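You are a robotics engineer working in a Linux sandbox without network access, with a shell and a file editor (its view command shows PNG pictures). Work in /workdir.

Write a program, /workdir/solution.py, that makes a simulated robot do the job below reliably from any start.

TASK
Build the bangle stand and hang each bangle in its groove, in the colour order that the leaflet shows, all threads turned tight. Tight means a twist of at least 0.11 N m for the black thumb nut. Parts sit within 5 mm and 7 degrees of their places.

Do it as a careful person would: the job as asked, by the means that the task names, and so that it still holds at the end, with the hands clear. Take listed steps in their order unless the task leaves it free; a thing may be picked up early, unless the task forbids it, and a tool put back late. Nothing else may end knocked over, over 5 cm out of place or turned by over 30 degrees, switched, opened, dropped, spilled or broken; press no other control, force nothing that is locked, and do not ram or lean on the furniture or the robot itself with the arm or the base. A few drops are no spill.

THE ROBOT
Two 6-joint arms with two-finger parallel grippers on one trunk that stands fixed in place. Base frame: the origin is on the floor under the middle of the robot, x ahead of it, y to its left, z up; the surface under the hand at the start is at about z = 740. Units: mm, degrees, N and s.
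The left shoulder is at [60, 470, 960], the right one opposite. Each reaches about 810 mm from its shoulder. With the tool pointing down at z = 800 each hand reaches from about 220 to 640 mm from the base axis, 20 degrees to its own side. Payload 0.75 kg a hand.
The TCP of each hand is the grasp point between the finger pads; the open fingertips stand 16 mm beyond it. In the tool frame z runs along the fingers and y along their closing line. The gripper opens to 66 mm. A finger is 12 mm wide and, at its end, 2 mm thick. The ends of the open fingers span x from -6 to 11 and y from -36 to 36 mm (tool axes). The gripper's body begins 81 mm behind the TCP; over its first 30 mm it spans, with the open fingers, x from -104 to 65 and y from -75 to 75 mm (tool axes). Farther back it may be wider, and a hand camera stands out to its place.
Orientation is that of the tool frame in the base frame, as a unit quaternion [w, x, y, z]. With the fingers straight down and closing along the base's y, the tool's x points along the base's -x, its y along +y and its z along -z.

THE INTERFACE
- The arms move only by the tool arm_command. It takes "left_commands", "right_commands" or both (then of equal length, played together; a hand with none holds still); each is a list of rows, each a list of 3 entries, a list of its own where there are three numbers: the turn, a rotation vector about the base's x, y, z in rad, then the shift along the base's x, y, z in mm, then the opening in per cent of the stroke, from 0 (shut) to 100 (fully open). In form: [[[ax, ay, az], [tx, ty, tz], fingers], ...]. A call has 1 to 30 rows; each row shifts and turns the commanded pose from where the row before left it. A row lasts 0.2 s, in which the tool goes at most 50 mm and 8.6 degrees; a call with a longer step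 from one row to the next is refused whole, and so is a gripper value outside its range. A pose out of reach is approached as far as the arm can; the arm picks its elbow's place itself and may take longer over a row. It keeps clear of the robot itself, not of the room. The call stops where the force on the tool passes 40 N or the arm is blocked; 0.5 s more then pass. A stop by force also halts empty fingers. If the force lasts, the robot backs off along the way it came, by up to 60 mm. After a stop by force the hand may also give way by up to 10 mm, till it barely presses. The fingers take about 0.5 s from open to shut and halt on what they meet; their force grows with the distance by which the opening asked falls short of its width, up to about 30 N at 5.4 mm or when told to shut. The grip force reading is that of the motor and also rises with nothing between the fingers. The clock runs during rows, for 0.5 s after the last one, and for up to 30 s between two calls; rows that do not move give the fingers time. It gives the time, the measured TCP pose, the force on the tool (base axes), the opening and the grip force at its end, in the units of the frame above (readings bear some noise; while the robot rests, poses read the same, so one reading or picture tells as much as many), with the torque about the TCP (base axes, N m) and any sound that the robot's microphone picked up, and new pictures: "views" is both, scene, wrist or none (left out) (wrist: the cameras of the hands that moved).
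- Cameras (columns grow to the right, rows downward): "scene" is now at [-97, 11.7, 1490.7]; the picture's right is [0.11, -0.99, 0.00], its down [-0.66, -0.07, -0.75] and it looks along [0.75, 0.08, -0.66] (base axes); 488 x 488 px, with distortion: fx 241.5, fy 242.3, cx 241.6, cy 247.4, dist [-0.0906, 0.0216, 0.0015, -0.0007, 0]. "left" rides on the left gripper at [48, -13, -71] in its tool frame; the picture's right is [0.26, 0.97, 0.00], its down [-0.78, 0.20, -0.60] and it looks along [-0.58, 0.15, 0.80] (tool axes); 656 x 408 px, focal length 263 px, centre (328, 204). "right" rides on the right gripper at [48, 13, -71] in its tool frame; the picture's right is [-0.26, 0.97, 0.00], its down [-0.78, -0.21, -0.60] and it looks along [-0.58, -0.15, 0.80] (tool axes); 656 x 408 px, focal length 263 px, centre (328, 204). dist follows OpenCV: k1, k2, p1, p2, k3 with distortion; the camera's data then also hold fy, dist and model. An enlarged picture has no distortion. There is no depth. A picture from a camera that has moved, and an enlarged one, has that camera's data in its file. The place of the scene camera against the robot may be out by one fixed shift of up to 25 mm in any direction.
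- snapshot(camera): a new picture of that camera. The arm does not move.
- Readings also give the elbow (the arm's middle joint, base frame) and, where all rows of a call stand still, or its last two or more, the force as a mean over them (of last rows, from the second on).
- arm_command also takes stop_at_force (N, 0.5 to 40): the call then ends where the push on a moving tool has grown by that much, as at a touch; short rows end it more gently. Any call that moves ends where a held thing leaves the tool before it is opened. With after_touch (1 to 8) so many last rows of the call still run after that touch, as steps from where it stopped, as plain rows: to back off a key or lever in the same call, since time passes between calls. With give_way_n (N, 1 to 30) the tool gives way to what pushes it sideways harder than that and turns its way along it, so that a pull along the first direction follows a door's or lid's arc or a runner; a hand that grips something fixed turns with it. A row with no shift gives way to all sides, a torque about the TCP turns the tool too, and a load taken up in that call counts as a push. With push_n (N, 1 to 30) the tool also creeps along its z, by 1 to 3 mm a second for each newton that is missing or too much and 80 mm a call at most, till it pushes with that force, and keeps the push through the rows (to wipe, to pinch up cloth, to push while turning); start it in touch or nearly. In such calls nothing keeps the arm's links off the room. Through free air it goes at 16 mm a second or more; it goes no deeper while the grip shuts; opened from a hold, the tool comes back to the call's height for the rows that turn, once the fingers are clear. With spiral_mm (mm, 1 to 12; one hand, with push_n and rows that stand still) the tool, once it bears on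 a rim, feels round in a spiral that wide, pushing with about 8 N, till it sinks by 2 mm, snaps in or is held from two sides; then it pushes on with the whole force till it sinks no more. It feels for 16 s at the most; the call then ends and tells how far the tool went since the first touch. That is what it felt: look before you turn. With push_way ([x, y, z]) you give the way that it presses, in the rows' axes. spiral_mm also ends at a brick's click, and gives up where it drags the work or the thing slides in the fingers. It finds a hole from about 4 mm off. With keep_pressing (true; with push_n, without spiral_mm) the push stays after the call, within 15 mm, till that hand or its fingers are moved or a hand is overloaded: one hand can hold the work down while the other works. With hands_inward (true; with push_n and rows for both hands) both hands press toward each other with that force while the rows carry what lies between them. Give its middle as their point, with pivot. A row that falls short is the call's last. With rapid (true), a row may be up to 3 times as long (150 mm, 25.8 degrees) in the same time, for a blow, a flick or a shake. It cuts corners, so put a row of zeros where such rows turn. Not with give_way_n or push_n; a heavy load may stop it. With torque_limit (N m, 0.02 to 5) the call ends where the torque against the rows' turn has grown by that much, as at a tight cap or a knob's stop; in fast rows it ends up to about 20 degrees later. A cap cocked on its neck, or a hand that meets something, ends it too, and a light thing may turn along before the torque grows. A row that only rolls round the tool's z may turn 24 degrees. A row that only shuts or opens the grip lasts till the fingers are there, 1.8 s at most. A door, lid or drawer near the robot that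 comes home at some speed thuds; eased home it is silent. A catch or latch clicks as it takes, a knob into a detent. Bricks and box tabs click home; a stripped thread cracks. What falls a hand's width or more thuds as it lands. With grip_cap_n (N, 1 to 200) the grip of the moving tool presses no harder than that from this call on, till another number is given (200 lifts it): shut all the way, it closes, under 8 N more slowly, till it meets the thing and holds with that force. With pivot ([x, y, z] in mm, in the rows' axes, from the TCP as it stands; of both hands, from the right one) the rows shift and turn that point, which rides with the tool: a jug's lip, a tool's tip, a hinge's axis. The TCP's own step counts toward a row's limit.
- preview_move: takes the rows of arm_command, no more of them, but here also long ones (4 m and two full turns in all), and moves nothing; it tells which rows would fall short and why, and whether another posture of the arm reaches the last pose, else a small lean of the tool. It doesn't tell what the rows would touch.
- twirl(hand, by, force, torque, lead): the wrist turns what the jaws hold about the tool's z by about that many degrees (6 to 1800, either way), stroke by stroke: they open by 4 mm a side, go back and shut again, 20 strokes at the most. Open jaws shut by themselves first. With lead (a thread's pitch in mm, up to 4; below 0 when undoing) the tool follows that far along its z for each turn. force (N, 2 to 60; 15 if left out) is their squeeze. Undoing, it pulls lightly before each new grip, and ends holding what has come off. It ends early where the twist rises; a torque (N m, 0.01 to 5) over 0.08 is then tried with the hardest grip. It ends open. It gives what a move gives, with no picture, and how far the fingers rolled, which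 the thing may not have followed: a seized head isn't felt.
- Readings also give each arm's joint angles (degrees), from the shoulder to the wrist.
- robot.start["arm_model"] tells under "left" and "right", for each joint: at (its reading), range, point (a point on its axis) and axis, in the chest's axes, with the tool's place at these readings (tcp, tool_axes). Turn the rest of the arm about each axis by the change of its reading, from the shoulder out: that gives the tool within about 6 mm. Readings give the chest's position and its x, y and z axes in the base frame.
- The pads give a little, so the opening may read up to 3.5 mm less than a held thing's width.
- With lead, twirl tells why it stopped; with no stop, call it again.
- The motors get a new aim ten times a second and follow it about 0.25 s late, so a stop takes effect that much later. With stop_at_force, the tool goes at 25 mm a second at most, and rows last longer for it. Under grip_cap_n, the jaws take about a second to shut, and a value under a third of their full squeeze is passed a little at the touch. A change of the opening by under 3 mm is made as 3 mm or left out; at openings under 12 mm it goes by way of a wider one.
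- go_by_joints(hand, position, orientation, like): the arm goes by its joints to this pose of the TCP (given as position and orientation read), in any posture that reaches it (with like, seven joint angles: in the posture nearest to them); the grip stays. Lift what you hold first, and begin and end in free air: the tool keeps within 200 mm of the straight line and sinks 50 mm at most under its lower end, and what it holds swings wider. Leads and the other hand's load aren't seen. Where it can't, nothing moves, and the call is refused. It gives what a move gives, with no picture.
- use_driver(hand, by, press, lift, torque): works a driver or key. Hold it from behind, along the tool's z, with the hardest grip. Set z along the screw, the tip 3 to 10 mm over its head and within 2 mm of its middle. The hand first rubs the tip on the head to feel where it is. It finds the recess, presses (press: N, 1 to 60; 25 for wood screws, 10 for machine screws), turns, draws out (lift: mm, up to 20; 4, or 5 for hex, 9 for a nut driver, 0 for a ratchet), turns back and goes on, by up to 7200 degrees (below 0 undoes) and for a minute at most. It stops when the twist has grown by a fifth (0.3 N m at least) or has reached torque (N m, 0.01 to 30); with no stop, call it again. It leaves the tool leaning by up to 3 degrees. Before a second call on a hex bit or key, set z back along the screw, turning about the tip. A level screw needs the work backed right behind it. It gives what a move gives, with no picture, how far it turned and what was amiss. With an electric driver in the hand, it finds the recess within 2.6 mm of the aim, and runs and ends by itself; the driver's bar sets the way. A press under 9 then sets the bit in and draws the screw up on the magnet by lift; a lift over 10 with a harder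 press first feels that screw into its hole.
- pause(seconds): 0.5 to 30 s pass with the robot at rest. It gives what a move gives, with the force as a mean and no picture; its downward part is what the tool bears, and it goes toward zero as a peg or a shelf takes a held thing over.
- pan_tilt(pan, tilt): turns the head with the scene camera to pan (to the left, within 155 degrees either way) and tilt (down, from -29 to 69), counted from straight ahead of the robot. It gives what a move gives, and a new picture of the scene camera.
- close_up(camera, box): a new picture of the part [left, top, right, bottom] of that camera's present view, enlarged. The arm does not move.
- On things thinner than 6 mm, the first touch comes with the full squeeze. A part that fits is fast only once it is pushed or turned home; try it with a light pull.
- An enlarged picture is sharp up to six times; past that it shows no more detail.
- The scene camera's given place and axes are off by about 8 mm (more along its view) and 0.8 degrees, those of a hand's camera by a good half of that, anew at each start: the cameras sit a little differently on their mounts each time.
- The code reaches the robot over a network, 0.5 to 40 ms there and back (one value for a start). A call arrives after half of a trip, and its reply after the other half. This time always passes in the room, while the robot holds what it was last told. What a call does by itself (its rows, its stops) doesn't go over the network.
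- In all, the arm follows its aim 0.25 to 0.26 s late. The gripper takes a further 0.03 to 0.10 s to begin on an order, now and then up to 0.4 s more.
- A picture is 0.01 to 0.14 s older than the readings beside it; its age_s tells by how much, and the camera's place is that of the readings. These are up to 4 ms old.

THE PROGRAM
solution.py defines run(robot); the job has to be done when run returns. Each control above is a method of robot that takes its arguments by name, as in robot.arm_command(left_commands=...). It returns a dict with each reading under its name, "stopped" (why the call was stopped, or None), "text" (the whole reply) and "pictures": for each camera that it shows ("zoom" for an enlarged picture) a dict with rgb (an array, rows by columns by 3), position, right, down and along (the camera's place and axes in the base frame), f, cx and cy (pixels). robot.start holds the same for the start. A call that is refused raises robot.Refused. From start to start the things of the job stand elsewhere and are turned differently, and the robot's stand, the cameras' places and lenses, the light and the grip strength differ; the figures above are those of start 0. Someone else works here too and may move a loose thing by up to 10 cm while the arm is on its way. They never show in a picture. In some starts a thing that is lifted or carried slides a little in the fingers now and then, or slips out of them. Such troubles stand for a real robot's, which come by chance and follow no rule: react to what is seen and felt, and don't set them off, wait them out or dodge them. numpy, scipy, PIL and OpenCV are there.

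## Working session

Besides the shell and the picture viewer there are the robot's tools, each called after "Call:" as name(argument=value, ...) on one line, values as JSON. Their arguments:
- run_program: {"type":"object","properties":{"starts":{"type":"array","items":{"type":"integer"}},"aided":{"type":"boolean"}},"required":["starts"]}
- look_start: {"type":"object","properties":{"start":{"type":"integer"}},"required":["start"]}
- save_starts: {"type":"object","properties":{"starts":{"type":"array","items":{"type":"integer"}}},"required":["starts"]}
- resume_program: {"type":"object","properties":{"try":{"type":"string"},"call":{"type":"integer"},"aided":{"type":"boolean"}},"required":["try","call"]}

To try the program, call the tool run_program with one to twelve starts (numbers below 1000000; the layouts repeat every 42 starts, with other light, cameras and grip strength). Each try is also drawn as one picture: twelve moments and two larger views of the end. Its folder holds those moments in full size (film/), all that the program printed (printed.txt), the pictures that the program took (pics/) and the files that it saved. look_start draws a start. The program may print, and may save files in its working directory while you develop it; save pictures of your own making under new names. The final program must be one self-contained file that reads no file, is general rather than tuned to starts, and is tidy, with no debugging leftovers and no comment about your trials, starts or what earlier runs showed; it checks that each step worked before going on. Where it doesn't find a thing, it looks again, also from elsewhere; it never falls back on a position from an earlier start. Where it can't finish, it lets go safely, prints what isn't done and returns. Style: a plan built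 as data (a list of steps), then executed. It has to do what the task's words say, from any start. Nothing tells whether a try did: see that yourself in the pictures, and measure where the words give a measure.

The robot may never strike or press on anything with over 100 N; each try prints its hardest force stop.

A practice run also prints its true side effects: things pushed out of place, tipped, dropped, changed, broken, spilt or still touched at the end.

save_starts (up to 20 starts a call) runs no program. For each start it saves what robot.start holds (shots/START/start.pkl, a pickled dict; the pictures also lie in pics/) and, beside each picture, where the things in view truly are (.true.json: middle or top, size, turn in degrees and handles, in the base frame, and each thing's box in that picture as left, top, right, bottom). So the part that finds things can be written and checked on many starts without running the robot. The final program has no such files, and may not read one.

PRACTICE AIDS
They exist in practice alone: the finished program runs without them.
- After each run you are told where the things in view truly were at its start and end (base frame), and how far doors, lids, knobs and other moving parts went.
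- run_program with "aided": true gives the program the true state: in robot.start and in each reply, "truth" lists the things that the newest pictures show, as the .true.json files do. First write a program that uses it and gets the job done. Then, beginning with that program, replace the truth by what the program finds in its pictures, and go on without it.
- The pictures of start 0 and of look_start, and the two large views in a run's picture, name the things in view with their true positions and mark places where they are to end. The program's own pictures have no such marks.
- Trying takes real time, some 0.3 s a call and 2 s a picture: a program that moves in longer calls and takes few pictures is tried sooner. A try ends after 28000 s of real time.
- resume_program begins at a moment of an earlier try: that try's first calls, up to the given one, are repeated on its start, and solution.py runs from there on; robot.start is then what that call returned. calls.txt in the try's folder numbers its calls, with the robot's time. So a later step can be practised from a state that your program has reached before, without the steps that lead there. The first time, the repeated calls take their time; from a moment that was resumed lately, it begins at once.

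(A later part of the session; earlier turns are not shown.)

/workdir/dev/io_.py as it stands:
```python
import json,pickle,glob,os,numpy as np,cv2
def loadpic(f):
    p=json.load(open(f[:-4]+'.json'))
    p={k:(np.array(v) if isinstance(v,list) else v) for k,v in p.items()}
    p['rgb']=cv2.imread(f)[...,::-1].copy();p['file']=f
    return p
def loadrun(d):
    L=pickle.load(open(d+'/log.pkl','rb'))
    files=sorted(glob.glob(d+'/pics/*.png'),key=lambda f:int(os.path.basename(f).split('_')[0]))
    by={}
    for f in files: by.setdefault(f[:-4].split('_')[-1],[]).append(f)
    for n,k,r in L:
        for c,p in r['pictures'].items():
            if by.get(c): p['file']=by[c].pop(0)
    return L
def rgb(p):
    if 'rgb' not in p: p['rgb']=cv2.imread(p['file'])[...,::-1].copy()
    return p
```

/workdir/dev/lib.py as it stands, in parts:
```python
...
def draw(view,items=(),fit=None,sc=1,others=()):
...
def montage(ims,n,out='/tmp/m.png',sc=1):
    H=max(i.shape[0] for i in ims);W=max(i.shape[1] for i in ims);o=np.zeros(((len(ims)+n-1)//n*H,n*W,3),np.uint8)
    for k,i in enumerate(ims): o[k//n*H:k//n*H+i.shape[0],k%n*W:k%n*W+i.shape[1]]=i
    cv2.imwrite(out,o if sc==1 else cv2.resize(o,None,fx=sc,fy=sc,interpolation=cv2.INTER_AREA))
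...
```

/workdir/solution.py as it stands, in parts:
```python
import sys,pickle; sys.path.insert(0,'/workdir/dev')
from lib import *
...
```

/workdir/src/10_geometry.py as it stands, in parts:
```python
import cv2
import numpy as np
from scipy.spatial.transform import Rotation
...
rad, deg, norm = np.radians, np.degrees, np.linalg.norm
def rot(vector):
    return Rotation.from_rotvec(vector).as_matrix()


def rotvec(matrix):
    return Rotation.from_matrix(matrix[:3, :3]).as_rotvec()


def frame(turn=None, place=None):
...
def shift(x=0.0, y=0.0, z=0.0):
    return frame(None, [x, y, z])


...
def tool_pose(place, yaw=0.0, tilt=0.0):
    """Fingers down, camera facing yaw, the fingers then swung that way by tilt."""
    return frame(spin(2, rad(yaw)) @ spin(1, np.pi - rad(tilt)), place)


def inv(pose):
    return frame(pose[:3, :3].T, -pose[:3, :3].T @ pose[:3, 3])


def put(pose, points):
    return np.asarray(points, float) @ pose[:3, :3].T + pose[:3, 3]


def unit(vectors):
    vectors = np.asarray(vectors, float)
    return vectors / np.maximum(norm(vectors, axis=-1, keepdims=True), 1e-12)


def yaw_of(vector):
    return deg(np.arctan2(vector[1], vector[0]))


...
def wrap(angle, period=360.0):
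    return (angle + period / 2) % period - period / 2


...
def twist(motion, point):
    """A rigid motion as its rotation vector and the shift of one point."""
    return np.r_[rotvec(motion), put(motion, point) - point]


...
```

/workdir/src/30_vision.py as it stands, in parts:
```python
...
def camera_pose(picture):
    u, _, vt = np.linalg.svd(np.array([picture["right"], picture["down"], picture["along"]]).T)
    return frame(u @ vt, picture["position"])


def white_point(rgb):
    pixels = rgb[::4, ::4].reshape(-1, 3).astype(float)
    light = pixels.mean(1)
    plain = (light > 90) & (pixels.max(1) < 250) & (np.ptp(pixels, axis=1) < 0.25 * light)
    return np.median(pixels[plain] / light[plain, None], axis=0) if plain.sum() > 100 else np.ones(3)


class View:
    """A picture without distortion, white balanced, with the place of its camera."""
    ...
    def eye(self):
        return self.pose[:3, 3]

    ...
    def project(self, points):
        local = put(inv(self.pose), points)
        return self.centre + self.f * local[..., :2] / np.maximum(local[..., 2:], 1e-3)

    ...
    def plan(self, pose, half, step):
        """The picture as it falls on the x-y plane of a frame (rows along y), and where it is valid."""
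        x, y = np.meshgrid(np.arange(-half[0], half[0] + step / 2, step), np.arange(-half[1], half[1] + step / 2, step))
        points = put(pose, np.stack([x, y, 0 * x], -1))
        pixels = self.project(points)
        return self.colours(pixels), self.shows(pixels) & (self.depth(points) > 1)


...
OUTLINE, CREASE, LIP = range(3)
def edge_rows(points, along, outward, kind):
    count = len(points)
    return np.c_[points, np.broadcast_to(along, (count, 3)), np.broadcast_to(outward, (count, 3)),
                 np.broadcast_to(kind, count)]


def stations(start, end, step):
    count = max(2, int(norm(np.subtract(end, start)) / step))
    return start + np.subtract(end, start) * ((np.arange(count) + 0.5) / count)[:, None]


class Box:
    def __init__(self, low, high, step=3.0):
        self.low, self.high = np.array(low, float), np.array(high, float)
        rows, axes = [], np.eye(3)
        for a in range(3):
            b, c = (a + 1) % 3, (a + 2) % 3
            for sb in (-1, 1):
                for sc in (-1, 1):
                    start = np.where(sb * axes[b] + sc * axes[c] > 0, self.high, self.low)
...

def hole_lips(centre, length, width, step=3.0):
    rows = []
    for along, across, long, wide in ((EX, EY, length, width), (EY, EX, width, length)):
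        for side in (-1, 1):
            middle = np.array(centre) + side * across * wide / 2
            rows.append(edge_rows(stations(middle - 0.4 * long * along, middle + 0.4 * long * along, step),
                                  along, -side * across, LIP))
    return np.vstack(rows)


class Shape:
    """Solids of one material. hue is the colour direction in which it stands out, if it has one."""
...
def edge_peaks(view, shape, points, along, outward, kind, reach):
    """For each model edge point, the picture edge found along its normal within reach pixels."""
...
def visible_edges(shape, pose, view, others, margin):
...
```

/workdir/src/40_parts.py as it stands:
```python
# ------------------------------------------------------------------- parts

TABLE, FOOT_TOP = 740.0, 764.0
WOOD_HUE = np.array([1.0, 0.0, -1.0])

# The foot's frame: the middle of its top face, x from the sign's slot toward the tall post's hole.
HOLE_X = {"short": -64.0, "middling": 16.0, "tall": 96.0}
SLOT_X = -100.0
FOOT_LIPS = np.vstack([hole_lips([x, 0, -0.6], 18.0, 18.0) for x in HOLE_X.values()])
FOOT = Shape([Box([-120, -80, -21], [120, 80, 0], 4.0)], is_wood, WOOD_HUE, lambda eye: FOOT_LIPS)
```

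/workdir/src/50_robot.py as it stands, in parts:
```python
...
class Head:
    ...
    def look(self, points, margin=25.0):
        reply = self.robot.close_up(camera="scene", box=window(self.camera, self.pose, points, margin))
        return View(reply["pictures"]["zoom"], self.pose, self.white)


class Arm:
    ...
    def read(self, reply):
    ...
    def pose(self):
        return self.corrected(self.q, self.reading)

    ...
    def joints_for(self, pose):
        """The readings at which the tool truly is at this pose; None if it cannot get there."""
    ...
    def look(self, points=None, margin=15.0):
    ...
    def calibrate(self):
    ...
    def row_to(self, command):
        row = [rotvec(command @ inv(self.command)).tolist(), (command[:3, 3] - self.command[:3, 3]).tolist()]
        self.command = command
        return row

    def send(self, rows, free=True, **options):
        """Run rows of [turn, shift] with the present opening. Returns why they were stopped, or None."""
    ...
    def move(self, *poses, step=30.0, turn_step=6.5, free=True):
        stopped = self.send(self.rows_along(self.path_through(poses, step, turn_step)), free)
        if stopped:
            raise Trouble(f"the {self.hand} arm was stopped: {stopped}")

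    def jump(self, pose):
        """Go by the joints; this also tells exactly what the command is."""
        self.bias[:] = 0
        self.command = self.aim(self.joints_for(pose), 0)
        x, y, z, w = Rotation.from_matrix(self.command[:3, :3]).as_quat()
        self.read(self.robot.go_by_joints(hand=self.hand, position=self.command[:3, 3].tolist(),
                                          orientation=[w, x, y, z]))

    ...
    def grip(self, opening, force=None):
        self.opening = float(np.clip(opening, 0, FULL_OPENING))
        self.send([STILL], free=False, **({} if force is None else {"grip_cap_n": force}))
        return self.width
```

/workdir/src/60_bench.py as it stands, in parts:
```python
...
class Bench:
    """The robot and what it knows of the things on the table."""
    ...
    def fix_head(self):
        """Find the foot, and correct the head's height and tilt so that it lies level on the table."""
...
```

```bash
cd /workdir; cat >> dev/lib.py <<'E'
def truth(s):
    import json
    return json.load(open(glob.glob(f'/workdir/shots/{s%42}/pics/*scene*.true.json')[0]))['things']
E
cat > /tmp/a.py <<'E'
import sys,pickle,json; sys.path.insert(0,'/workdir/dev')
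from lib import *
from io_ import loadpic
ims=[]
for s in range(42):
    d={t['name']:t for t in truth(s)}
    def g(n):
        t=d.get(n);
        return None if t is None else np.r_[t['centre'][:2],t['yaw']]
    f,p,r,sg=g('bangle stand foot'),g('tall post'),g('red bangle'),g('price sign')
    print(s,*[('%4d %4d %4d |'%(a[0],a[1],wrap(a[2]+90)) if a is not None else '      ?        |') for a in(f,p,r,sg)])
    P=loadpic(glob.glob(f'shots/{s}/pics/*scene.png')[0])
    K=np.array([[P['f'],0,P['cx']-.5],[0,P['fy'],P['cy']-.5],[0,0,1]]);K2=np.array([[500,0,488],[0,500,488],[0,0,1.]])
    im=cv2.undistort(P['rgb'],K,np.array(P['dist'],float),None,K) ;Q=dict(P,rgb=im)
    v=View(Q,camera_pose(P),white_point(im))
    c,ok=v.plan(frame(np.array([-EY,-EX,-EZ]).T,[500,0,745]),(700,380),4.);c=np.ascontiguousarray(np.clip(c*1.2,0,255).astype(np.uint8)[...,::-1])
    for y in(-470,470): cv2.circle(c,(int((700-y)/4),int((880-60)/4)),590//4,(0,0,255),1)
    cv2.putText(c,str(s),(2,12),0,.5,(0,0,255),1);ims.append(c)
montage(ims[:21],4,'/tmp/m1.png');montage(ims[21:],4,'/tmp/m2.png')
E
python /tmp/a.py
```

```text
0  459   92    3 |  543  356  -12 |  426 -224   10 |  526 -270   10 |
1  481   93    9 |  549  331   -7 |  453 -265    0 |  545 -327    0 |
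2  474  -80  -98 |  545  215    0 |  465 -378    1 |  558 -438    1 |
3  496  130 -175 |  608  369   -8 |  494 -228   -2 |  584 -292   -2 |
4  499   81  165 |  579  353  -16 |  492 -223    2 |  585 -282    2 |
5  446   51 -156 |  538  310    0 |  457 -237   -5 |  543 -306   -5 |
6  598  -60    2 |  682  270    1 |  603 -315    0 |  695 -377    0 |
7  595   85 -106 |  622  373   -7 |  537 -219    9 |  637 -267    9 |
8  472   62    5 |  548  366   -3 |  469 -204    2 |  563 -262    2 |
9  504    9    2 |  613  312  -10 |  504 -283   -2 |  594 -348   -2 |
10  506  -86  116 |  603  204    0 |  502 -356    0 |  594 -418    0 |
11  560  -19  -12 |  648  314   -8 |  566 -257   -3 |  654 -323   -3 |
12  550   16  175 |  644  371    3 |  553 -215    0 |  645 -277    0 |
13  466   51  176 |  552  308   -6 |  453 -265    0 |  545 -327    0 |
14  553  -17   82 |  631  269   -2 |  522 -286   -2 |  611 -352   -2 |
15  551  -56   20 |  622  259    3 |  575 -315   -3 |  664 -382   -3 |
16  428   78  106 |  520  364   -1 |  403 -215    0 |  495 -277    0 |
17  529   38  -68 |  626  317   -7 |  502 -284    9 |  602 -331    9 |
18  395  -77  134 |  508  202   -5 |  407 -357    1 |  500 -417    1 |
19  516  137    4 |  546  363    2 |  453 -195    4 |  549 -250    4 |
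20  516   45    4 |  589  263   -3 |  504 -315    0 |  595 -377    0 |
21  510   16 -174 |  605  382   11 |  491 -218   -5 |  578 -288   -5 |
22  552  -26  172 |  652  312    6 |  551 -252    1 |  644 -312    1 |
23  489    9   99 |  553  277   -1 |  452 -333    7 |  550 -384    7 |
24  522  -47   -6 |  595  265    0 |  493 -326    1 |  586 -386    1 |
25  446  -63  -19 |  545  264    4 |  453 -315    0 |  545 -377    0 |
26  496   16 -163 |  594  332   -7 |  503 -265    0 |  595 -327    0 |
27  545  -28  -21 |  669  265    2 |  544 -304    3 |  639 -361    3 |
28  418  -20   13 |  499  305  -12 |  389 -269   -5 |  475 -339   -5 |
29  570   82   -2 |  632  313    2 |  563 -279    5 |  660 -332    5 |
30  479   28  112 |  524  322    6 |  423 -277    5 |  520 -331    5 |
31  548   73   -5 |  660  366   -3 |  548 -230    1 |  640 -291    1 |
32  398   61   85 |  506  319  -10 |  404 -265    0 |  495 -327    0 |
33  522   28   -5 |  586  325    3 |  489 -272   -4 |  576 -341   -4 |
34  496   51    9 |  617  331   -6 |  499 -282    3 |  594 -339    3 |
35  558   53   11 |  642  378   -8 |  549 -210    1 |  642 -269    1 |
36  552 -110  -12 |  630  196  -13 |  538 -361    7 |  637 -411    7 |
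37  456   76   82 |  550  380   -4 |  458 -235    6 |  555 -288    6 |
38  534  -45    0 |  596  259    2 |  476 -320   -3 |  563 -387   -3 |
39  478  118   -8 |  576  376   -8 |  409 -232    8 |  509 -281    8 |
40  467   81 -180 |  544  364   -3 |  454 -204    7 |  553 -255    7 |
41  464   86  -96 |  558  346  -13 |  434 -193   -3 |  522 -259   -3 |
```

View /tmp/m1.png

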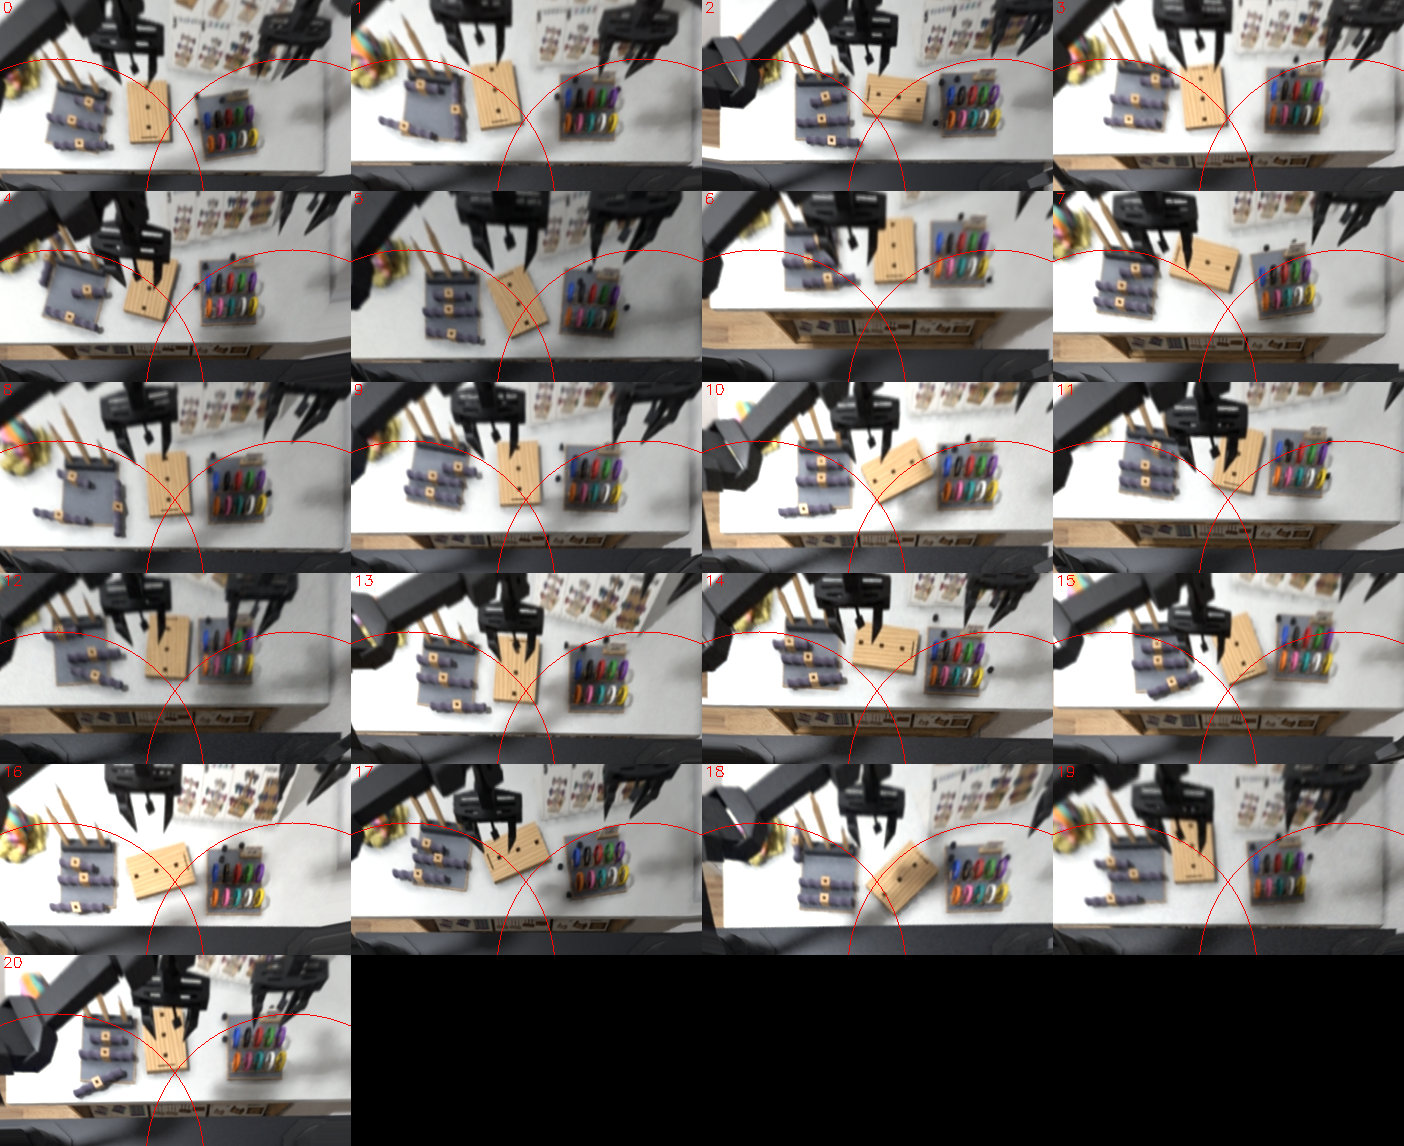

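```bash
cd /workdir; head -5 runs/010_start0/calls.txt | cut -c1-200; sed -i 's/SLOT_X = -100.0/SLOT_X = -105.0/' src/40_parts.py
cat > dev/rec.py <<'E'
import pickle,numpy as np,io
class Rec:
    "logs every call"
    def __init__(s,robot):
        s._r=robot;s.log=[('start',{},s._strip(robot.start))];s.start=robot.start;s.Refused=robot.Refused;s.base=0
    def _strip(s,r):
        o={k:v for k,v in r.items() if k!='pictures'}
        o['pictures']={c:{k:v for k,v in p.items() if k!='rgb'} for c,p in r.get('pictures',{}).items()}
        return o
    def __getattr__(s,n):
        f=getattr(s._r,n)
        def g(**k):
            r=f(**k);s.log.append((n,k,s._strip(r)));return r
        return g
    def save(s): pickle.dump(s.log,open('log.pkl','wb'))
    def calls(s): return s.base+len(s.log)-1
    def mark(s,name,obj):
        class P(pickle.Pickler):
            def persistent_id(_,o): return 'robot' if o is s else None
        P(open(f'mark_{name}.pkl','wb')).dump((s.calls(),obj));print('mark',name,'call',s.calls())
    def load(s,path):
        class U(pickle.Unpickler):
            def persistent_load(_,i): return s
        s.base,obj=U(open('/workdir/runs/'+path,'rb')).load();return obj
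E
cat > solution.py <<'E'
import sys,pickle; sys.path.insert(0,'/workdir/dev')
from lib import *
from rec import Rec
def run(robot):
    rb=Rec(robot)
    try: main(rb)
    finally: rb.save()
def main(rb):
    b=Bench(rb);V={}
    for a in(b.left,b.right): a.jump(PARK[a.hand])
    b.fix_head()
    for a in(b.left,b.right):
        b.calibrate(a)
        a.move(tool_pose([380,-100*SIDE[a.hand],830],40*SIDE[a.hand],0))
        for w in(66,45,28,14):
            a.grip(w);V[a.hand,w]=v=a.look(put(a.pose,[[0,-w/2,10],[0,w/2,10]]),8);v.tool=a.pose;v.width=a.width;v.mount=a.mount
        a.grip(66);a.move(tool_pose([380,-100*SIDE[a.hand],950],40*SIDE[a.hand],0),PARK[a.hand])
    pickle.dump(V,open('views.pkl','wb'));rb.mark('cal',b)
    L=b.left;rng=np.random.default_rng(0)
    for name,amps in dict(a=[(-1)**k*x for k,x in enumerate(np.linspace(3,.5,20))],
                          b=[(-1)**k*x for k,x in enumerate(np.linspace(1.8,.6,14)) for _ in(0,1)],
                          c=[(-1)**k*x for k,x in enumerate(np.linspace(1.6,.8,8)) for _ in(0,1,2)]).items():
        print(name)
        for i in range(7):
            M=tool_pose([430,120,880]+rng.uniform(-15,15,3),-45,10);L.move(M);q=L.joints_for(M);L.bias[:]=0
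            L.send([L.row_to(L.aim(q,x)) for x in amps+[0]],free=False)
            print(deg(L.q-q),twist(L.pose@inv(M),M[:3,3]-[0,0,80])[3:])
    # drag
    P=put(b.foot,[-20,40,0]);M=tool_pose(P+[0,0,30],-45,10);L.grip(50);L.move(M,M@shift(z=10))
    for N in(4,8,14):
        L.send([STILL]*8,push_n=N,push_way=[0,0,-1]);print(N,L.reply['text'][:300]);p0=L.pose
        L.send([[[0,0,0],[-3,0,0]]]*10,push_n=N,push_way=[0,0,-1]);print(L.pose[:3,3]-p0[:3,3],L.force,L.reply['stopped'])
        v=b.head.look(put(b.foot,FOOT.corners),40);f=Fit(FOOT,b.foot,[v],ON_TABLE,reaches=(40,20,10,5,3));print('foot moved',f.pose[:3,3]-b.foot[:3,3],yaw_of(f.pose[:3,0]),f.share);b.foot=f.pose
    L.move(shift(z=60)@L.pose,PARK['left'])
E
```

```text
1 1.8 s go_by_joints
2 3.1 s go_by_joints
3 3.1 s close_up
4 3.2 s close_up
5 6.0 s arm_command
```

Call:
run_program(starts=[0])

```text
start 0: the program crashed; ended at 60 s after 52 calls; force stops 0; side effects: none; picture: runs/011_start0/film.png
truly, at the start (base frame, mm): bangle stand foot middle [459.0, 92.0, 752.0], turned -87.0 degrees; price sign middle [526.0, -270.0, 772.0], turned -80.0 degrees; short post middle [528.0, 290.0, 801.0], turned -102.0 degrees; long velvet roll middle [320.0, 355.0, 764.0], turned 91.0 degrees; red bangle middle [426.0, -224.0, 777.0], turned -80.0 degrees; orange bangle middle [321.0, -156.0, 777.0], turned -80.0 degrees; yellow bangle middle [349.0, -322.0, 777.0], turned -80.0 degrees; green bangle middle [433.0, -265.0, 777.0], turned -80.0 degrees; middling post middle [557.0, 423.0, 826.0], turned -102.0 degrees; long velvet roll middle [410.0, 384.0, 764.0], turned -102.0 degrees; teal bangle middle [335.0, -239.0, 777.0], turned -80.0 degrees; blue bangle middle [412.0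, -141.0, 777.0], turned -80.0 degrees; purple bangle middle [440.0, -307.0, 777.0], turned -80.0 degrees; pink bangle middle [328.0, -198.0, 777.0], turned -80.0 degrees; tall post middle [543.0, 356.0, 851.0], turned -102.0 degrees; short velvet roll middle [482.0, 319.0, 764.0], turned -108.0 degrees
truly, at the end (base frame, mm): bangle stand foot middle [459.0, 92.0, 752.0], turned -87.0 degrees; price sign middle [526.0, -270.0, 772.0], turned -80.0 degrees; short post middle [528.0, 290.0, 801.0], turned -102.0 degrees; long velvet roll middle [320.0, 355.0, 764.0], turned 91.0 degrees; red bangle middle [426.0, -224.0, 777.0], turned -80.0 degrees; orange bangle middle [321.0, -156.0, 777.0], turned -80.0 degrees; yellow bangle middle [349.0, -322.0, 777.0], turned -80.0 degrees; green bangle middle [433.0, -265.0, 777.0], turned -80.0 degrees; middling post middle [557.0, 423.0, 826.0], turned -102.0 degrees; long velvet roll middle [410.0, 384.0, 764.0], turned -102.0 degrees; teal bangle middle [335.0, -239.0, 777.0], turned -80.0 degrees; blue bangle middle [413.0, -148.0, 778.0], turned -81.0 degrees; purple bangle middle [440.0, -307.0, 777.0], turned -80.0 degrees; pink bangle middle [328.0, -198.0, 777.0], turned -80.0 degrees; tall post middle [543.0, 356.0, 851.0], turned -102.0 degrees; short velvet roll middle [482.0, 319.0, 764.0], turned -108.0 degrees
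mark cal call 50
a
Traceback (most recent call last):
  File "solution.py", line 6, in run
    try: main(rb)
         ~~~~^^^^
  File "solution.py", line 26, in main
    L.send([L.row_to(L.aim(q,x)) for x in amps+[0]],free=False)
    ~~~~~~^^^^^^^^^^^^^^^^^^^^^^^^^^^^^^^^^^^^^^^^^^^^^^^^^^^^^
  File "/workdir/src/50_robot.py", line 162, in send
    self.read(self.robot.arm_command(**{self.hand + "_commands": commands}, **options))
              ~~~~~~~~~~~~~~~~~~~~~~^^^^^^^^^^^^^^^^^^^^^^^^^^^^^^^^^^^^^^^^^^^^^^^^^^
  File "/workdir/dev/rec.py", line 13, in g
    r=f(**k);s.log.append((n,k,s._strip(r)));return r
Refused: row 2 steps farther than a row can; nothing moved
```

```bash
cd /workdir; python - <<'E'
s=open('solution.py').read()
i=s.index("    b=Bench(rb)");j=s.index("    L=b.left;rng")
s=s[:i]+"    b=rb.load('011_start0/mark_cal.pkl')\n"+s[j:]
s=s.replace("np.linspace(3,.5,20)","np.linspace(2,.6,20)")
open('solution.py','w').write(s)
E
cat > /tmp/a.py <<'E'
import sys,pickle; sys.path.insert(0,'/workdir/dev')
from lib import *
V=pickle.load(open('runs/011_start0/views.pkl','rb'))
ims=[]
for k,v in V.items():
    v.image=v.image*1.5
    im=draw(v)
    for s in(-1,1):
        for x in(-2,8):
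            for t in(0,2):
                u=v.project(put(v.tool,[x,s*(v.width/2+t),16]));cv2.circle(im,tuple(np.round(u).astype(int)),2,(0,0,255),-1)
    print(k,v.width,v.f);ims.append(im)
montage([ims[i] for i in(0,4,1,5,3,7)],2,'/tmp/m1.png')
E
python /tmp/a.py
```

```text
('left', 66) 66.0 789.6
('left', 45) 45.0 1060.4
('left', 28) 27.9 1465.9
('left', 14) 14.1 1577.1
('right', 66) 66.0 775.4
('right', 45) 45.0 1041.8
('right', 28) 27.9 1438.5
('right', 14) 14.1 1578.1
```

Call:
resume_program(try="011_start0", call=50)

```text
start 0: the program ran to its end; ended at 212 s after 54 calls; force stops 0; side effects: none; picture: runs/012_start0/film.png
truly, at the start (base frame, mm): bangle stand foot middle [459.0, 92.0, 752.0], turned -87.0 degrees; price sign middle [526.0, -270.0, 772.0], turned -80.0 degrees; short post middle [528.0, 290.0, 801.0], turned -102.0 degrees; long velvet roll middle [320.0, 355.0, 764.0], turned 91.0 degrees; red bangle middle [426.0, -224.0, 777.0], turned -80.0 degrees; orange bangle middle [321.0, -156.0, 777.0], turned -80.0 degrees; yellow bangle middle [349.0, -322.0, 777.0], turned -80.0 degrees; green bangle middle [433.0, -265.0, 777.0], turned -80.0 degrees; middling post middle [557.0, 423.0, 826.0], turned -102.0 degrees; long velvet roll middle [410.0, 384.0, 764.0], turned -102.0 degrees; teal bangle middle [335.0, -239.0, 777.0], turned -80.0 degrees; blue bangle middle [412.0, -141.0, 777.0], turned -80.0 degrees; purple bangle middle [440.0, -307.0, 777.0], turned -80.0 degrees; pink bangle middle [328.0, -198.0, 777.0], turned -80.0 degrees; tall post middle [543.0, 356.0, 851.0], turned -102.0 degrees; short velvet roll middle [482.0, 319.0, 764.0], turned -108.0 degrees
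truly, at the end (base frame, mm): bangle stand foot middle [458.0, 92.0, 752.0], turned -87.0 degrees; price sign middle [526.0, -270.0, 772.0], turned -80.0 degrees; short post middle [528.0, 290.0, 801.0], turned -102.0 degrees; long velvet roll middle [320.0, 355.0, 764.0], turned 91.0 degrees; red bangle middle [426.0, -224.0, 777.0], turned -80.0 degrees; orange bangle middle [321.0, -156.0, 777.0], turned -80.0 degrees; yellow bangle middle [349.0, -322.0, 777.0], turned -80.0 degrees; green bangle middle [433.0, -265.0, 777.0], turned -80.0 degrees; middling post middle [557.0, 423.0, 826.0], turned -102.0 degrees; long velvet roll middle [410.0, 384.0, 764.0], turned -102.0 degrees; teal bangle middle [335.0, -239.0, 777.0], turned -80.0 degrees; blue bangle middle [413.0, -148.0, 778.0], turned -81.0 degrees; purple bangle middle [440.0, -307.0, 777.0], turned -80.0 degrees; pink bangle middle [328.0, -198.0, 777.0], turned -80.0 degrees; tall post middle [543.0, 356.0, 851.0], turned -102.0 degrees; short velvet roll middle [482.0, 319.0, 764.0], turned -108.0 degrees
a
[ 0.15 -0.4   0.59  0.04 -0.07  0.01] [-2.9   0.27  0.95]
[ 0.05 -0.04  0.24  0.06  0.13  0.1 ] [-1.85  0.59 -1.01]
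[ 0.04 -0.1   0.14  0.11 -0.03 -0.1 ] [-0.76  0.12  0.08]
[ 0.13 -0.28  0.38  0.09 -0.39  0.19] [-1.02 -0.91  0.3 ]
[ 0.15 -0.32  0.27 -0.04 -0.14  0.21] [-1.11 -0.73  1.87]
[ 0.07 -0.31  0.74 -0.05 -0.51  0.18] [-1.94  0.71 -1.28]
[ 0.14 -0.44  0.01  0.03 -0.04 -0.04] [ 0.46 -2.03  4.17]
b
[ 0.14 -0.19  0.47  0.08 -0.66  0.08] [-0.47 -0.99 -0.51]
[ 0.06 -0.48  0.52 -0.11 -0.42 -0.06] [-0.63 -0.26  1.37]
[ 0.08 -0.68  0.49 -0.04 -0.59  0.19] [ 0.57 -1.11  4.19]
[ 0.16 -0.25  0.25  0.05 -0.59  0.16] [ 0.43 -2.39  1.58]
[ 0.08 -0.27  0.15 -0.14  0.04 -0.08] [-0.68  0.26  1.59]
[ 0.17 -0.36  0.46 -0.32 -0.58  0.24] [ 0.49 -1.32  1.23]
[ 0.05 -0.34  0.25 -0.08 -0.39  0.12] [ 0.72 -1.01  2.15]
c
[ 0.01 -0.19  0.06  0.03  0.15 -0.02] [-0.61 -0.26  1.49]
[ 0.01 -0.06  0.23 -0.06  0.05 -0.09] [-0.88  1.49 -0.93]
[-0.03 -0.31  0.48 -0.19 -0.14  0.24] [-0.18  2.36  0.11]
[ 0.08 -0.24  0.37 -0.1  -0.2   0.  ] [-0.89  0.75  0.32]
[ 0.03 -0.32  0.37 -0.05  0.06  0.1 ] [-0.75  1.25  1.32]
[-0.08 -0.02 -0.47 -0.02  0.01 -0.2 ] [ 2.83 -1.79  3.12]
[ 0.02  0.1  -0.35 -0.    0.07  0.02] [ 1.23 -1.33  1.18]
4 t: 196.5
left_position: [444.9, 133.2, 781.7]
left_orientation: [0.077, 0.357, 0.929, -0.055]
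left_contact_force: [-1.1, 1.1, 5.7]
left_mean force: [-1.18, 1.35, 5.53]
left_moment: [0.01, 0.01, -0.02]
left_width: 49.8
left_gripper_force: 0.2
left_joint angles: [40.0, 38.8, 0.0, 87.8, 4.5, 43.2, -5.1
[-19.77   4.5   -0.08] [ 4.  -1.1  6.6] None
foot moved [-0.01 -0.14  0.  ] 2.824432541621165 0.7285714285714285
8 t: 201.2
left_position: [424.8, 137.9, 781.5]
left_orientation: [0.082, 0.351, 0.931, -0.055]
left_contact_force: [3.4, 1.3, 8.7]
left_mean force: [3.35, 1.05, 8.99]
left_moment: [0.11, 0.06, -0.01]
left_width: 49.8
left_gripper_force: 0.1
left_joint angles: [41.3, 35.8, 0.0, 93.8, 4.0, 39.5, -2.9]

[-25.12  -2.11   0.1 ] [ 5.9 -0.9  8.5] None
foot moved [-0.06 -0.05  0.  ] 2.8384443824420202 0.7428571428571429
14 t: 206.0
left_position: [399.8, 136.3, 781.3]
left_orientation: [0.092, 0.353, 0.93, -0.057]
left_contact_force: [2.7, 2.0, 14.0]
left_mean force: [3.69, 2.6, 14.1]
left_moment: [0.25, -0.09, -0.08]
left_width: 50.4
left_gripper_force: 1.8
left_joint angles: [43.7, 32.9, 0.0, 99.7, 3.3, 35.3, -0.4]

[-21.54  -3.26   0.44] [ 7.8 -0.7 14.3] None
foot moved [-0.01 -0.01  0.  ] 2.8570157426849137 0.7857142857142857
```

View /tmp/m1.png

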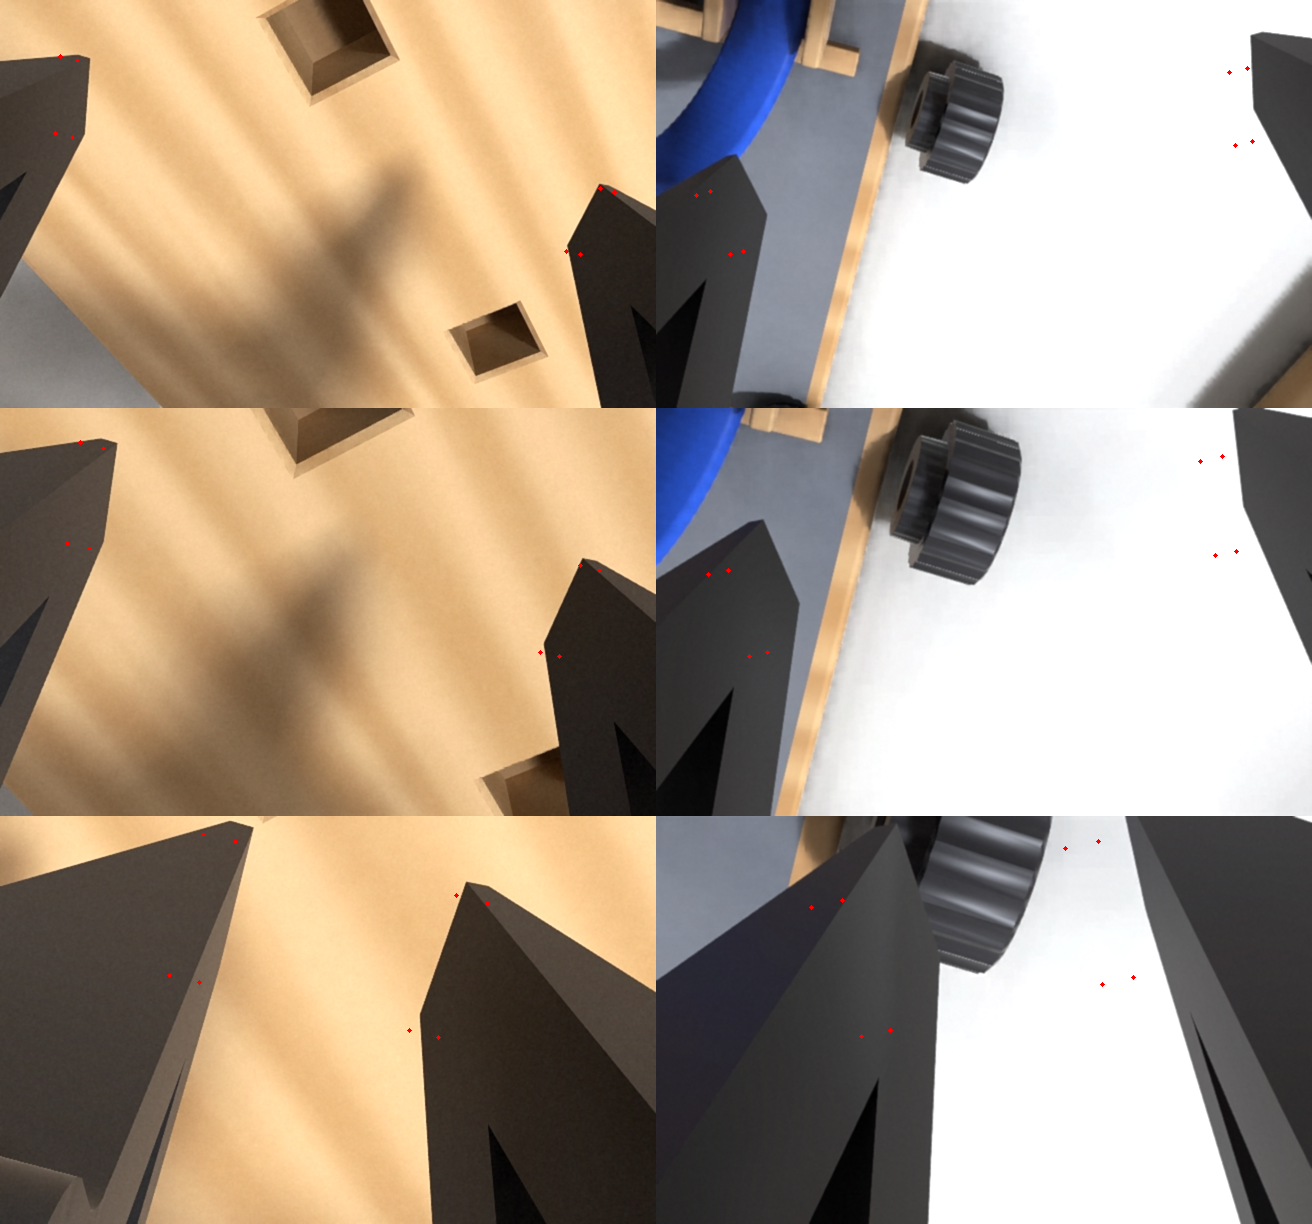

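```bash
cd /workdir; python - <<'E'
s=open('src/30_vision.py').read()
i=s.index("class Box:");j=s.index("def hole_lips")
s=s[:i]+'''def facing_edges(rows, eye):
    """Of rows [point, along, normal, normal], the edges that can be seen, as outlines or creases."""
    sight = unit(eye - rows[:, :3])
    one, two = (sight * rows[:, 6:9]).sum(1), (sight * rows[:, 9:12]).sum(1)
    low, high = np.minimum(one, two), np.maximum(one, two)
    keep = (high > 0.04) & ((low < 0) | (low > 0.12))
    return edge_rows(rows[:, :3], rows[:, 3:6], rows[:, 6:9] + rows[:, 9:12], np.where(low > 0, CREASE, OUTLINE))[keep]


def slab(start, way, limit):
    """The stretch of lines start + t * way for which all their components stay under the limit."""
    way = np.where(np.abs(way) < 1e-9, 1e-9, way)
    t = (limit - start) / way
    return np.where(way < 0, t, 0).max(-1).clip(0), np.where(way > 0, t, 1).min(-1).clip(None, 1)


class Block:
    """A solid between two level rectangles, each given as (x from, x to, y from, y to, z)."""

    def __init__(self, bottom, top, step=3.0, open_ends=()):
        self.corners = np.array([[r[i], r[j], r[4]] for r in (bottom, top)
                                 for i, j in ((0, 2), (1, 2), (1, 3), (0, 3))], float)
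        faces = [(0, 1, 2, 3), (4, 5, 6, 7)] + [(i, (i + 1) % 4, (i + 1) % 4 + 4, i + 4) for i in range(4)]
        quads = self.corners[np.array(faces)]
        normals = unit(np.cross(quads[:, 2] - quads[:, 0], quads[:, 3] - quads[:, 1]))
        self.normals = normals * np.sign(((quads.mean(1) - self.corners.mean(0)) * normals).sum(1))[:, None]
        self.limits = (self.normals * quads[:, 0]).sum(1)
        rows = []
        for a, b in combinations(range(6), 2):
            ends = self.corners[sorted(set(faces[a]) & set(faces[b]))]
            if len(ends) and a not in open_ends:
                points = stations(*ends, step)
                rows.append(np.c_[points, np.tile(np.r_[unit(ends[1] - ends[0]), self.normals[a], self.normals[b]],
                                                  (len(points), 1))])
        self.rows = np.vstack(rows)

    def edges(self, eye):
        return facing_edges(self.rows, eye)

    def hides(self, points, ends, grow=-0.15):
        enter, leave = slab(points @ self.normals.T, (ends - points) @ self.normals.T, self.limits + grow)
        return leave > enter

    def gap(self, points):
        return (points @ self.normals.T - self.limits).max(-1)


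def box(length, width, low, high, step=3.0, open_ends=(), x=0.0, y=0.0):
    sides = (x - length / 2, x + length / 2, y - width / 2, y + width / 2)
    return Block(sides + (low,), sides + (high,), step, open_ends)


class Tube:
    """A cylinder along one coordinate axis, with or without a bore."""

    def __init__(self, radius, low, high, bore=0.0, axis=2, step=3.0, rims=True):
        self.radius, self.low, self.high, self.bore, self.step, self.rims = radius, low, high, bore, step, rims
        self.axis = np.eye(3)[axis]
        angles = np.linspace(0, 2 * np.pi, max(12, int(2 * np.pi * radius / step)), endpoint=False)
        out = np.roll(np.c_[0 * angles, np.cos(angles), np.sin(angles)], axis, 1)
        self.rows = np.vstack([np.c_[r * out + z * self.axis, np.cross(self.axis, out), sign * out,
                                     np.tile(end * self.axis, (len(out), 1))]
                               for r, sign in ((radius, 1), (bore, -1)) if r for z, end in ((low, -1), (high, 1))])
        self.corners = self.rows[:2 * len(out), :3]

    def flat(self, vectors):
        return vectors - (vectors @ self.axis)[..., None] * self.axis

    def edges(self, eye):
        rows, toward = [facing_edges(self.rows, eye)[:None if self.rims else 0]], self.flat(eye)
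        if norm(toward) > 1.05 * self.radius:
            for side in (-1, 1):
                out = rot(side * np.arccos(self.radius / norm(toward)) * self.axis) @ unit(toward)
                line = stations(self.low * self.axis, self.high * self.axis, self.step)
                rows.append(edge_rows(line + self.radius * out, self.axis, out, OUTLINE))
        rows = np.vstack(rows)
        return rows[~self.hides(rows[:, :3], eye)] if self.bore else rows

    def hides(self, points, ends, grow=-0.15):
        both, way = np.array([self.axis, -self.axis]).T, ends - points
        enter, leave = slab(points @ both, way @ both, np.array([self.high, -self.low]) + grow)
        start, way = self.flat(points), self.flat(way)
        square = np.maximum((way ** 2).sum(-1), 1e-9)
        middle = -(start * way).sum(-1) / square
        nearest = norm(start + middle[..., None] * way, axis=-1)
        outer, inner = (np.sqrt(np.maximum(r ** 2 - nearest ** 2, 0) / square)
                        for r in (self.radius + grow, max(self.bore - grow, 0) * (self.bore > 0)))
        enter, leave = np.maximum(enter, middle - outer), np.minimum(leave, middle + outer)
        return (leave > enter) & ((enter < middle - inner) | (leave > middle + inner))

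    def gap(self, points):
        along, out = points @ self.axis, norm(self.flat(points), axis=-1)
        return np.max([along - self.high, self.low - along, out - self.radius,
                       self.bore - out if self.bore else out - self.radius], axis=0)


'''+s[j:]
open('src/30_vision.py','w').write(s)
s=open('src/10_geometry.py').read()
s=s.replace("import cv2\n","from itertools import combinations\n\nimport cv2\n")
open('src/10_geometry.py','w').write(s)
E
cat > src/40_parts.py <<'E'

# ------------------------------------------------------------------- parts

TABLE, TRAY_FLOOR, FOOT_TOP = 740.0, 748.0, 764.0
WOOD_HUE = np.array([1.0, 0.0, -1.0])

# The foot's frame: the middle of its top face, x from the sign's slot toward the tall post's hole.
HOLE_X = {"short": -64.0, "middling": 16.0, "tall": 96.0}
SLOT_X = -105.0
FOOT_LIPS = np.vstack([hole_lips([x, 0, -1.2], 16.4, 16.4) for x in HOLE_X.values()])
FOOT = Shape([box(240, 160, -21, 0, 4.0)], is_wood, WOOD_HUE, lambda eye: FOOT_LIPS)

# A post's frame: the middle of its lower end. Above its shoulder come the tenon and the stud.
POST_LENGTH = {"short": 102.0, "middling": 152.0, "tall": 202.0}
TENON, STUD = 30.0, 14.0
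POSTS = {size: Shape([box(16, 16, 0, length - STUD - TENON),
                      box(10, 10, length - STUD - TENON, length - STUD - 1.2, 2.0)], is_wood, WOOD_HUE,
                     covers=[Tube(3, length - STUD - 1.2, length)]) for size, length in POST_LENGTH.items()}

# A roll's frame: the middle of its hub, y along the roll, z along the hub's hole.
ROLL_HALF = {"long": 105.0, "short": 67.0}
HUB_LIPS = np.vstack([hole_lips([0, 0, side * 14.8], 10.4, 10.4, 2.0) for side in (1, -1)])
ROLLS = {size: Shape([box(32, 32, -16, 16, 2.0)], is_wood, WOOD_HUE,
                     lambda eye: HUB_LIPS[HUB_LIPS[:, 2] * unit(eye)[2] > 6],
                     [Tube(15, 16, half, axis=1), Tube(15, -half, -16, axis=1)]) for size, half in ROLL_HALF.items()}


def is_dark(colour):
    return colour.max(-1) < 75


def finger(side, width, reach=26.0):
    """The end of a finger in the tool's frame."""
    inner = side * width / 2
    return Block((-2 - 0.53 * reach, 8 + 0.36 * reach, inner, inner + side * (1.5 + 0.5 * reach), 16 - reach),
                 (-2, 8, inner, inner + side * 1.5, 16), 1.0, open_ends=[0])
E
cat > /tmp/a.py <<'E'
import sys,pickle; sys.path.insert(0,'/workdir/dev')
from lib import *
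from scipy.optimize import least_squares
V=pickle.load(open('runs/011_start0/views.pkl','rb'))
def shp(p,w,reach=14):
    xa,xb,sa,sb,t,st,d=p
    return Shape([Block((xa-sa*reach,xb+sb*reach,s*(w/2+d),s*(w/2+d+t+st*reach),16-reach),(xa,xb,s*(w/2+d),s*(w/2+d+t),16),.7,[0]) for s in(-1,1)],is_dark,np.array([-1,-1,-1.])/2)
p=np.array([-2,8,.53,.36,1.5,.5,0.])
keys=[k for k in V if k[0]=='left']+[('right',45),('right',66)]
for k in V: V[k].pose=inv(V[k].tool)@V[k].pose
T={'left':np.eye(4),'right':shift(3.5,2,0)}
for reach in(40,24,12,6,4,4):
    obs=[]
    for k in keys:
        v=V[k];sh=shp(p,v.width);P=T[k[0]];rows=visible_edges(sh,P,v,(),0);rows=rows[rows[:,9]==0]
        R=P[:3,:3].T;fo,n,g=edge_peaks(v,sh,put(P,rows[:,:3]),rows[:,3:6]@R,rows[:,6:9]@R,rows[:,9].astype(int),reach)
        allr=np.vstack([s.rows for s in sh.solids]);idx=[np.argmin(norm(allr[:,:3]-r[:3],axis=1)) for r in rows[g]]
        base=[len(s.rows) for s in sh.solids];obs.append((k,rows[g,:3],fo[g],n[g],p.copy()))
    def warp(X,p0,p1,w):
        h=16-X[:,2];s=np.sign(X[:,1])
        def lim(p): return p[0]-p[2]*h,p[1]+p[3]*h,w/2+p[6],w/2+p[6]+p[4]+p[5]*h
        a,b=lim(p0),lim(p1)
        return np.c_[b[0]+(X[:,0]-a[0])/(a[1]-a[0])*(b[1]-b[0]),s*(b[2]+(np.abs(X[:,1])-a[2])/(a[3]-a[2])*(b[3]-b[2])),X[:,2]]
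    def res(z):
        out=[]
        for k,X,fo,n,p0 in obs:
            t=z[7:13] if k[0]=='left' else z[13:19];P=frame(rot(t[:3]),t[3:])
            out.append(((fo-V[k].project(put(P,warp(X,p0,z[:7],V[k].width))))*n).sum(1))
        return np.r_[np.concatenate(out),z[7:10]/rad(.4),z[10:13]/.7,z[13:16]/rad(.4),z[16:19]/4]
    z0=np.r_[p,rotvec(T['left']),T['left'][:3,3],rotvec(T['right']),T['right'][:3,3]]
    r=least_squares(res,z0,loss='soft_l1',f_scale=max(.5,reach/8));z=r.x;p=z[:7];T={'left':frame(rot(z[7:10]),z[10:13]),'right':frame(rot(z[13:16]),z[16:19])}
    print(reach,p,deg(z[7:10]),z[10:13],deg(z[13:16]),z[16:19],np.median(np.abs(r.fun)))
montage([draw(V[k],[(shp(p,V[k].width),T[k[0]])]) for k in(('left',45),('right',45),('left',14),('right',14))],2,'/tmp/m1.png',.8)
E
python /tmp/a.py
```

```text
40 [-2.61  6.6  -0.02  0.26  0.71  0.18  0.61] [-0.12  1.34 -0.31] [-0.01  1.03  4.53] [ 2.42 -1.48  0.77] [2.55 4.35 6.18] 1.9103483867363664
24 [-3.27  6.82  0.11  0.21  1.24  0.35  0.5 ] [-0.55  1.23 -0.18] [-0.04  0.97  4.29] [ 1.85 -0.78  1.19] [2.7  4.2  6.11] 0.979009407582137
12 [-3.37  7.08  0.13  0.19  1.3   0.45  0.53] [-0.29  0.32 -0.19] [-0.06  1.01  4.29] [ 1.76 -0.03  1.22] [2.32 4.12 6.08] 0.8223427469703994
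6 [-3.29  7.05  0.13  0.22  1.56  0.39  0.52] [-0.38 -0.2  -0.19] [-0.06  0.94  4.25] [1.68 0.43 1.18] [2.18 4.09 6.03] 0.64200378614595
4 [-3.35  7.    0.13  0.22  1.67  0.4   0.54] [-0.23 -0.24 -0.12] [-0.05  1.    4.26] [1.64 0.41 1.18] [2.19 4.07 6.07] 0.5477189024243614
4 [-3.48  6.94  0.13  0.22  1.61  0.4   0.6 ] [-0.27 -0.16 -0.11] [-0.05  1.02  4.38] [1.64 0.48 1.17] [2.19 4.06 6.2 ] 0.5786371215035957
```

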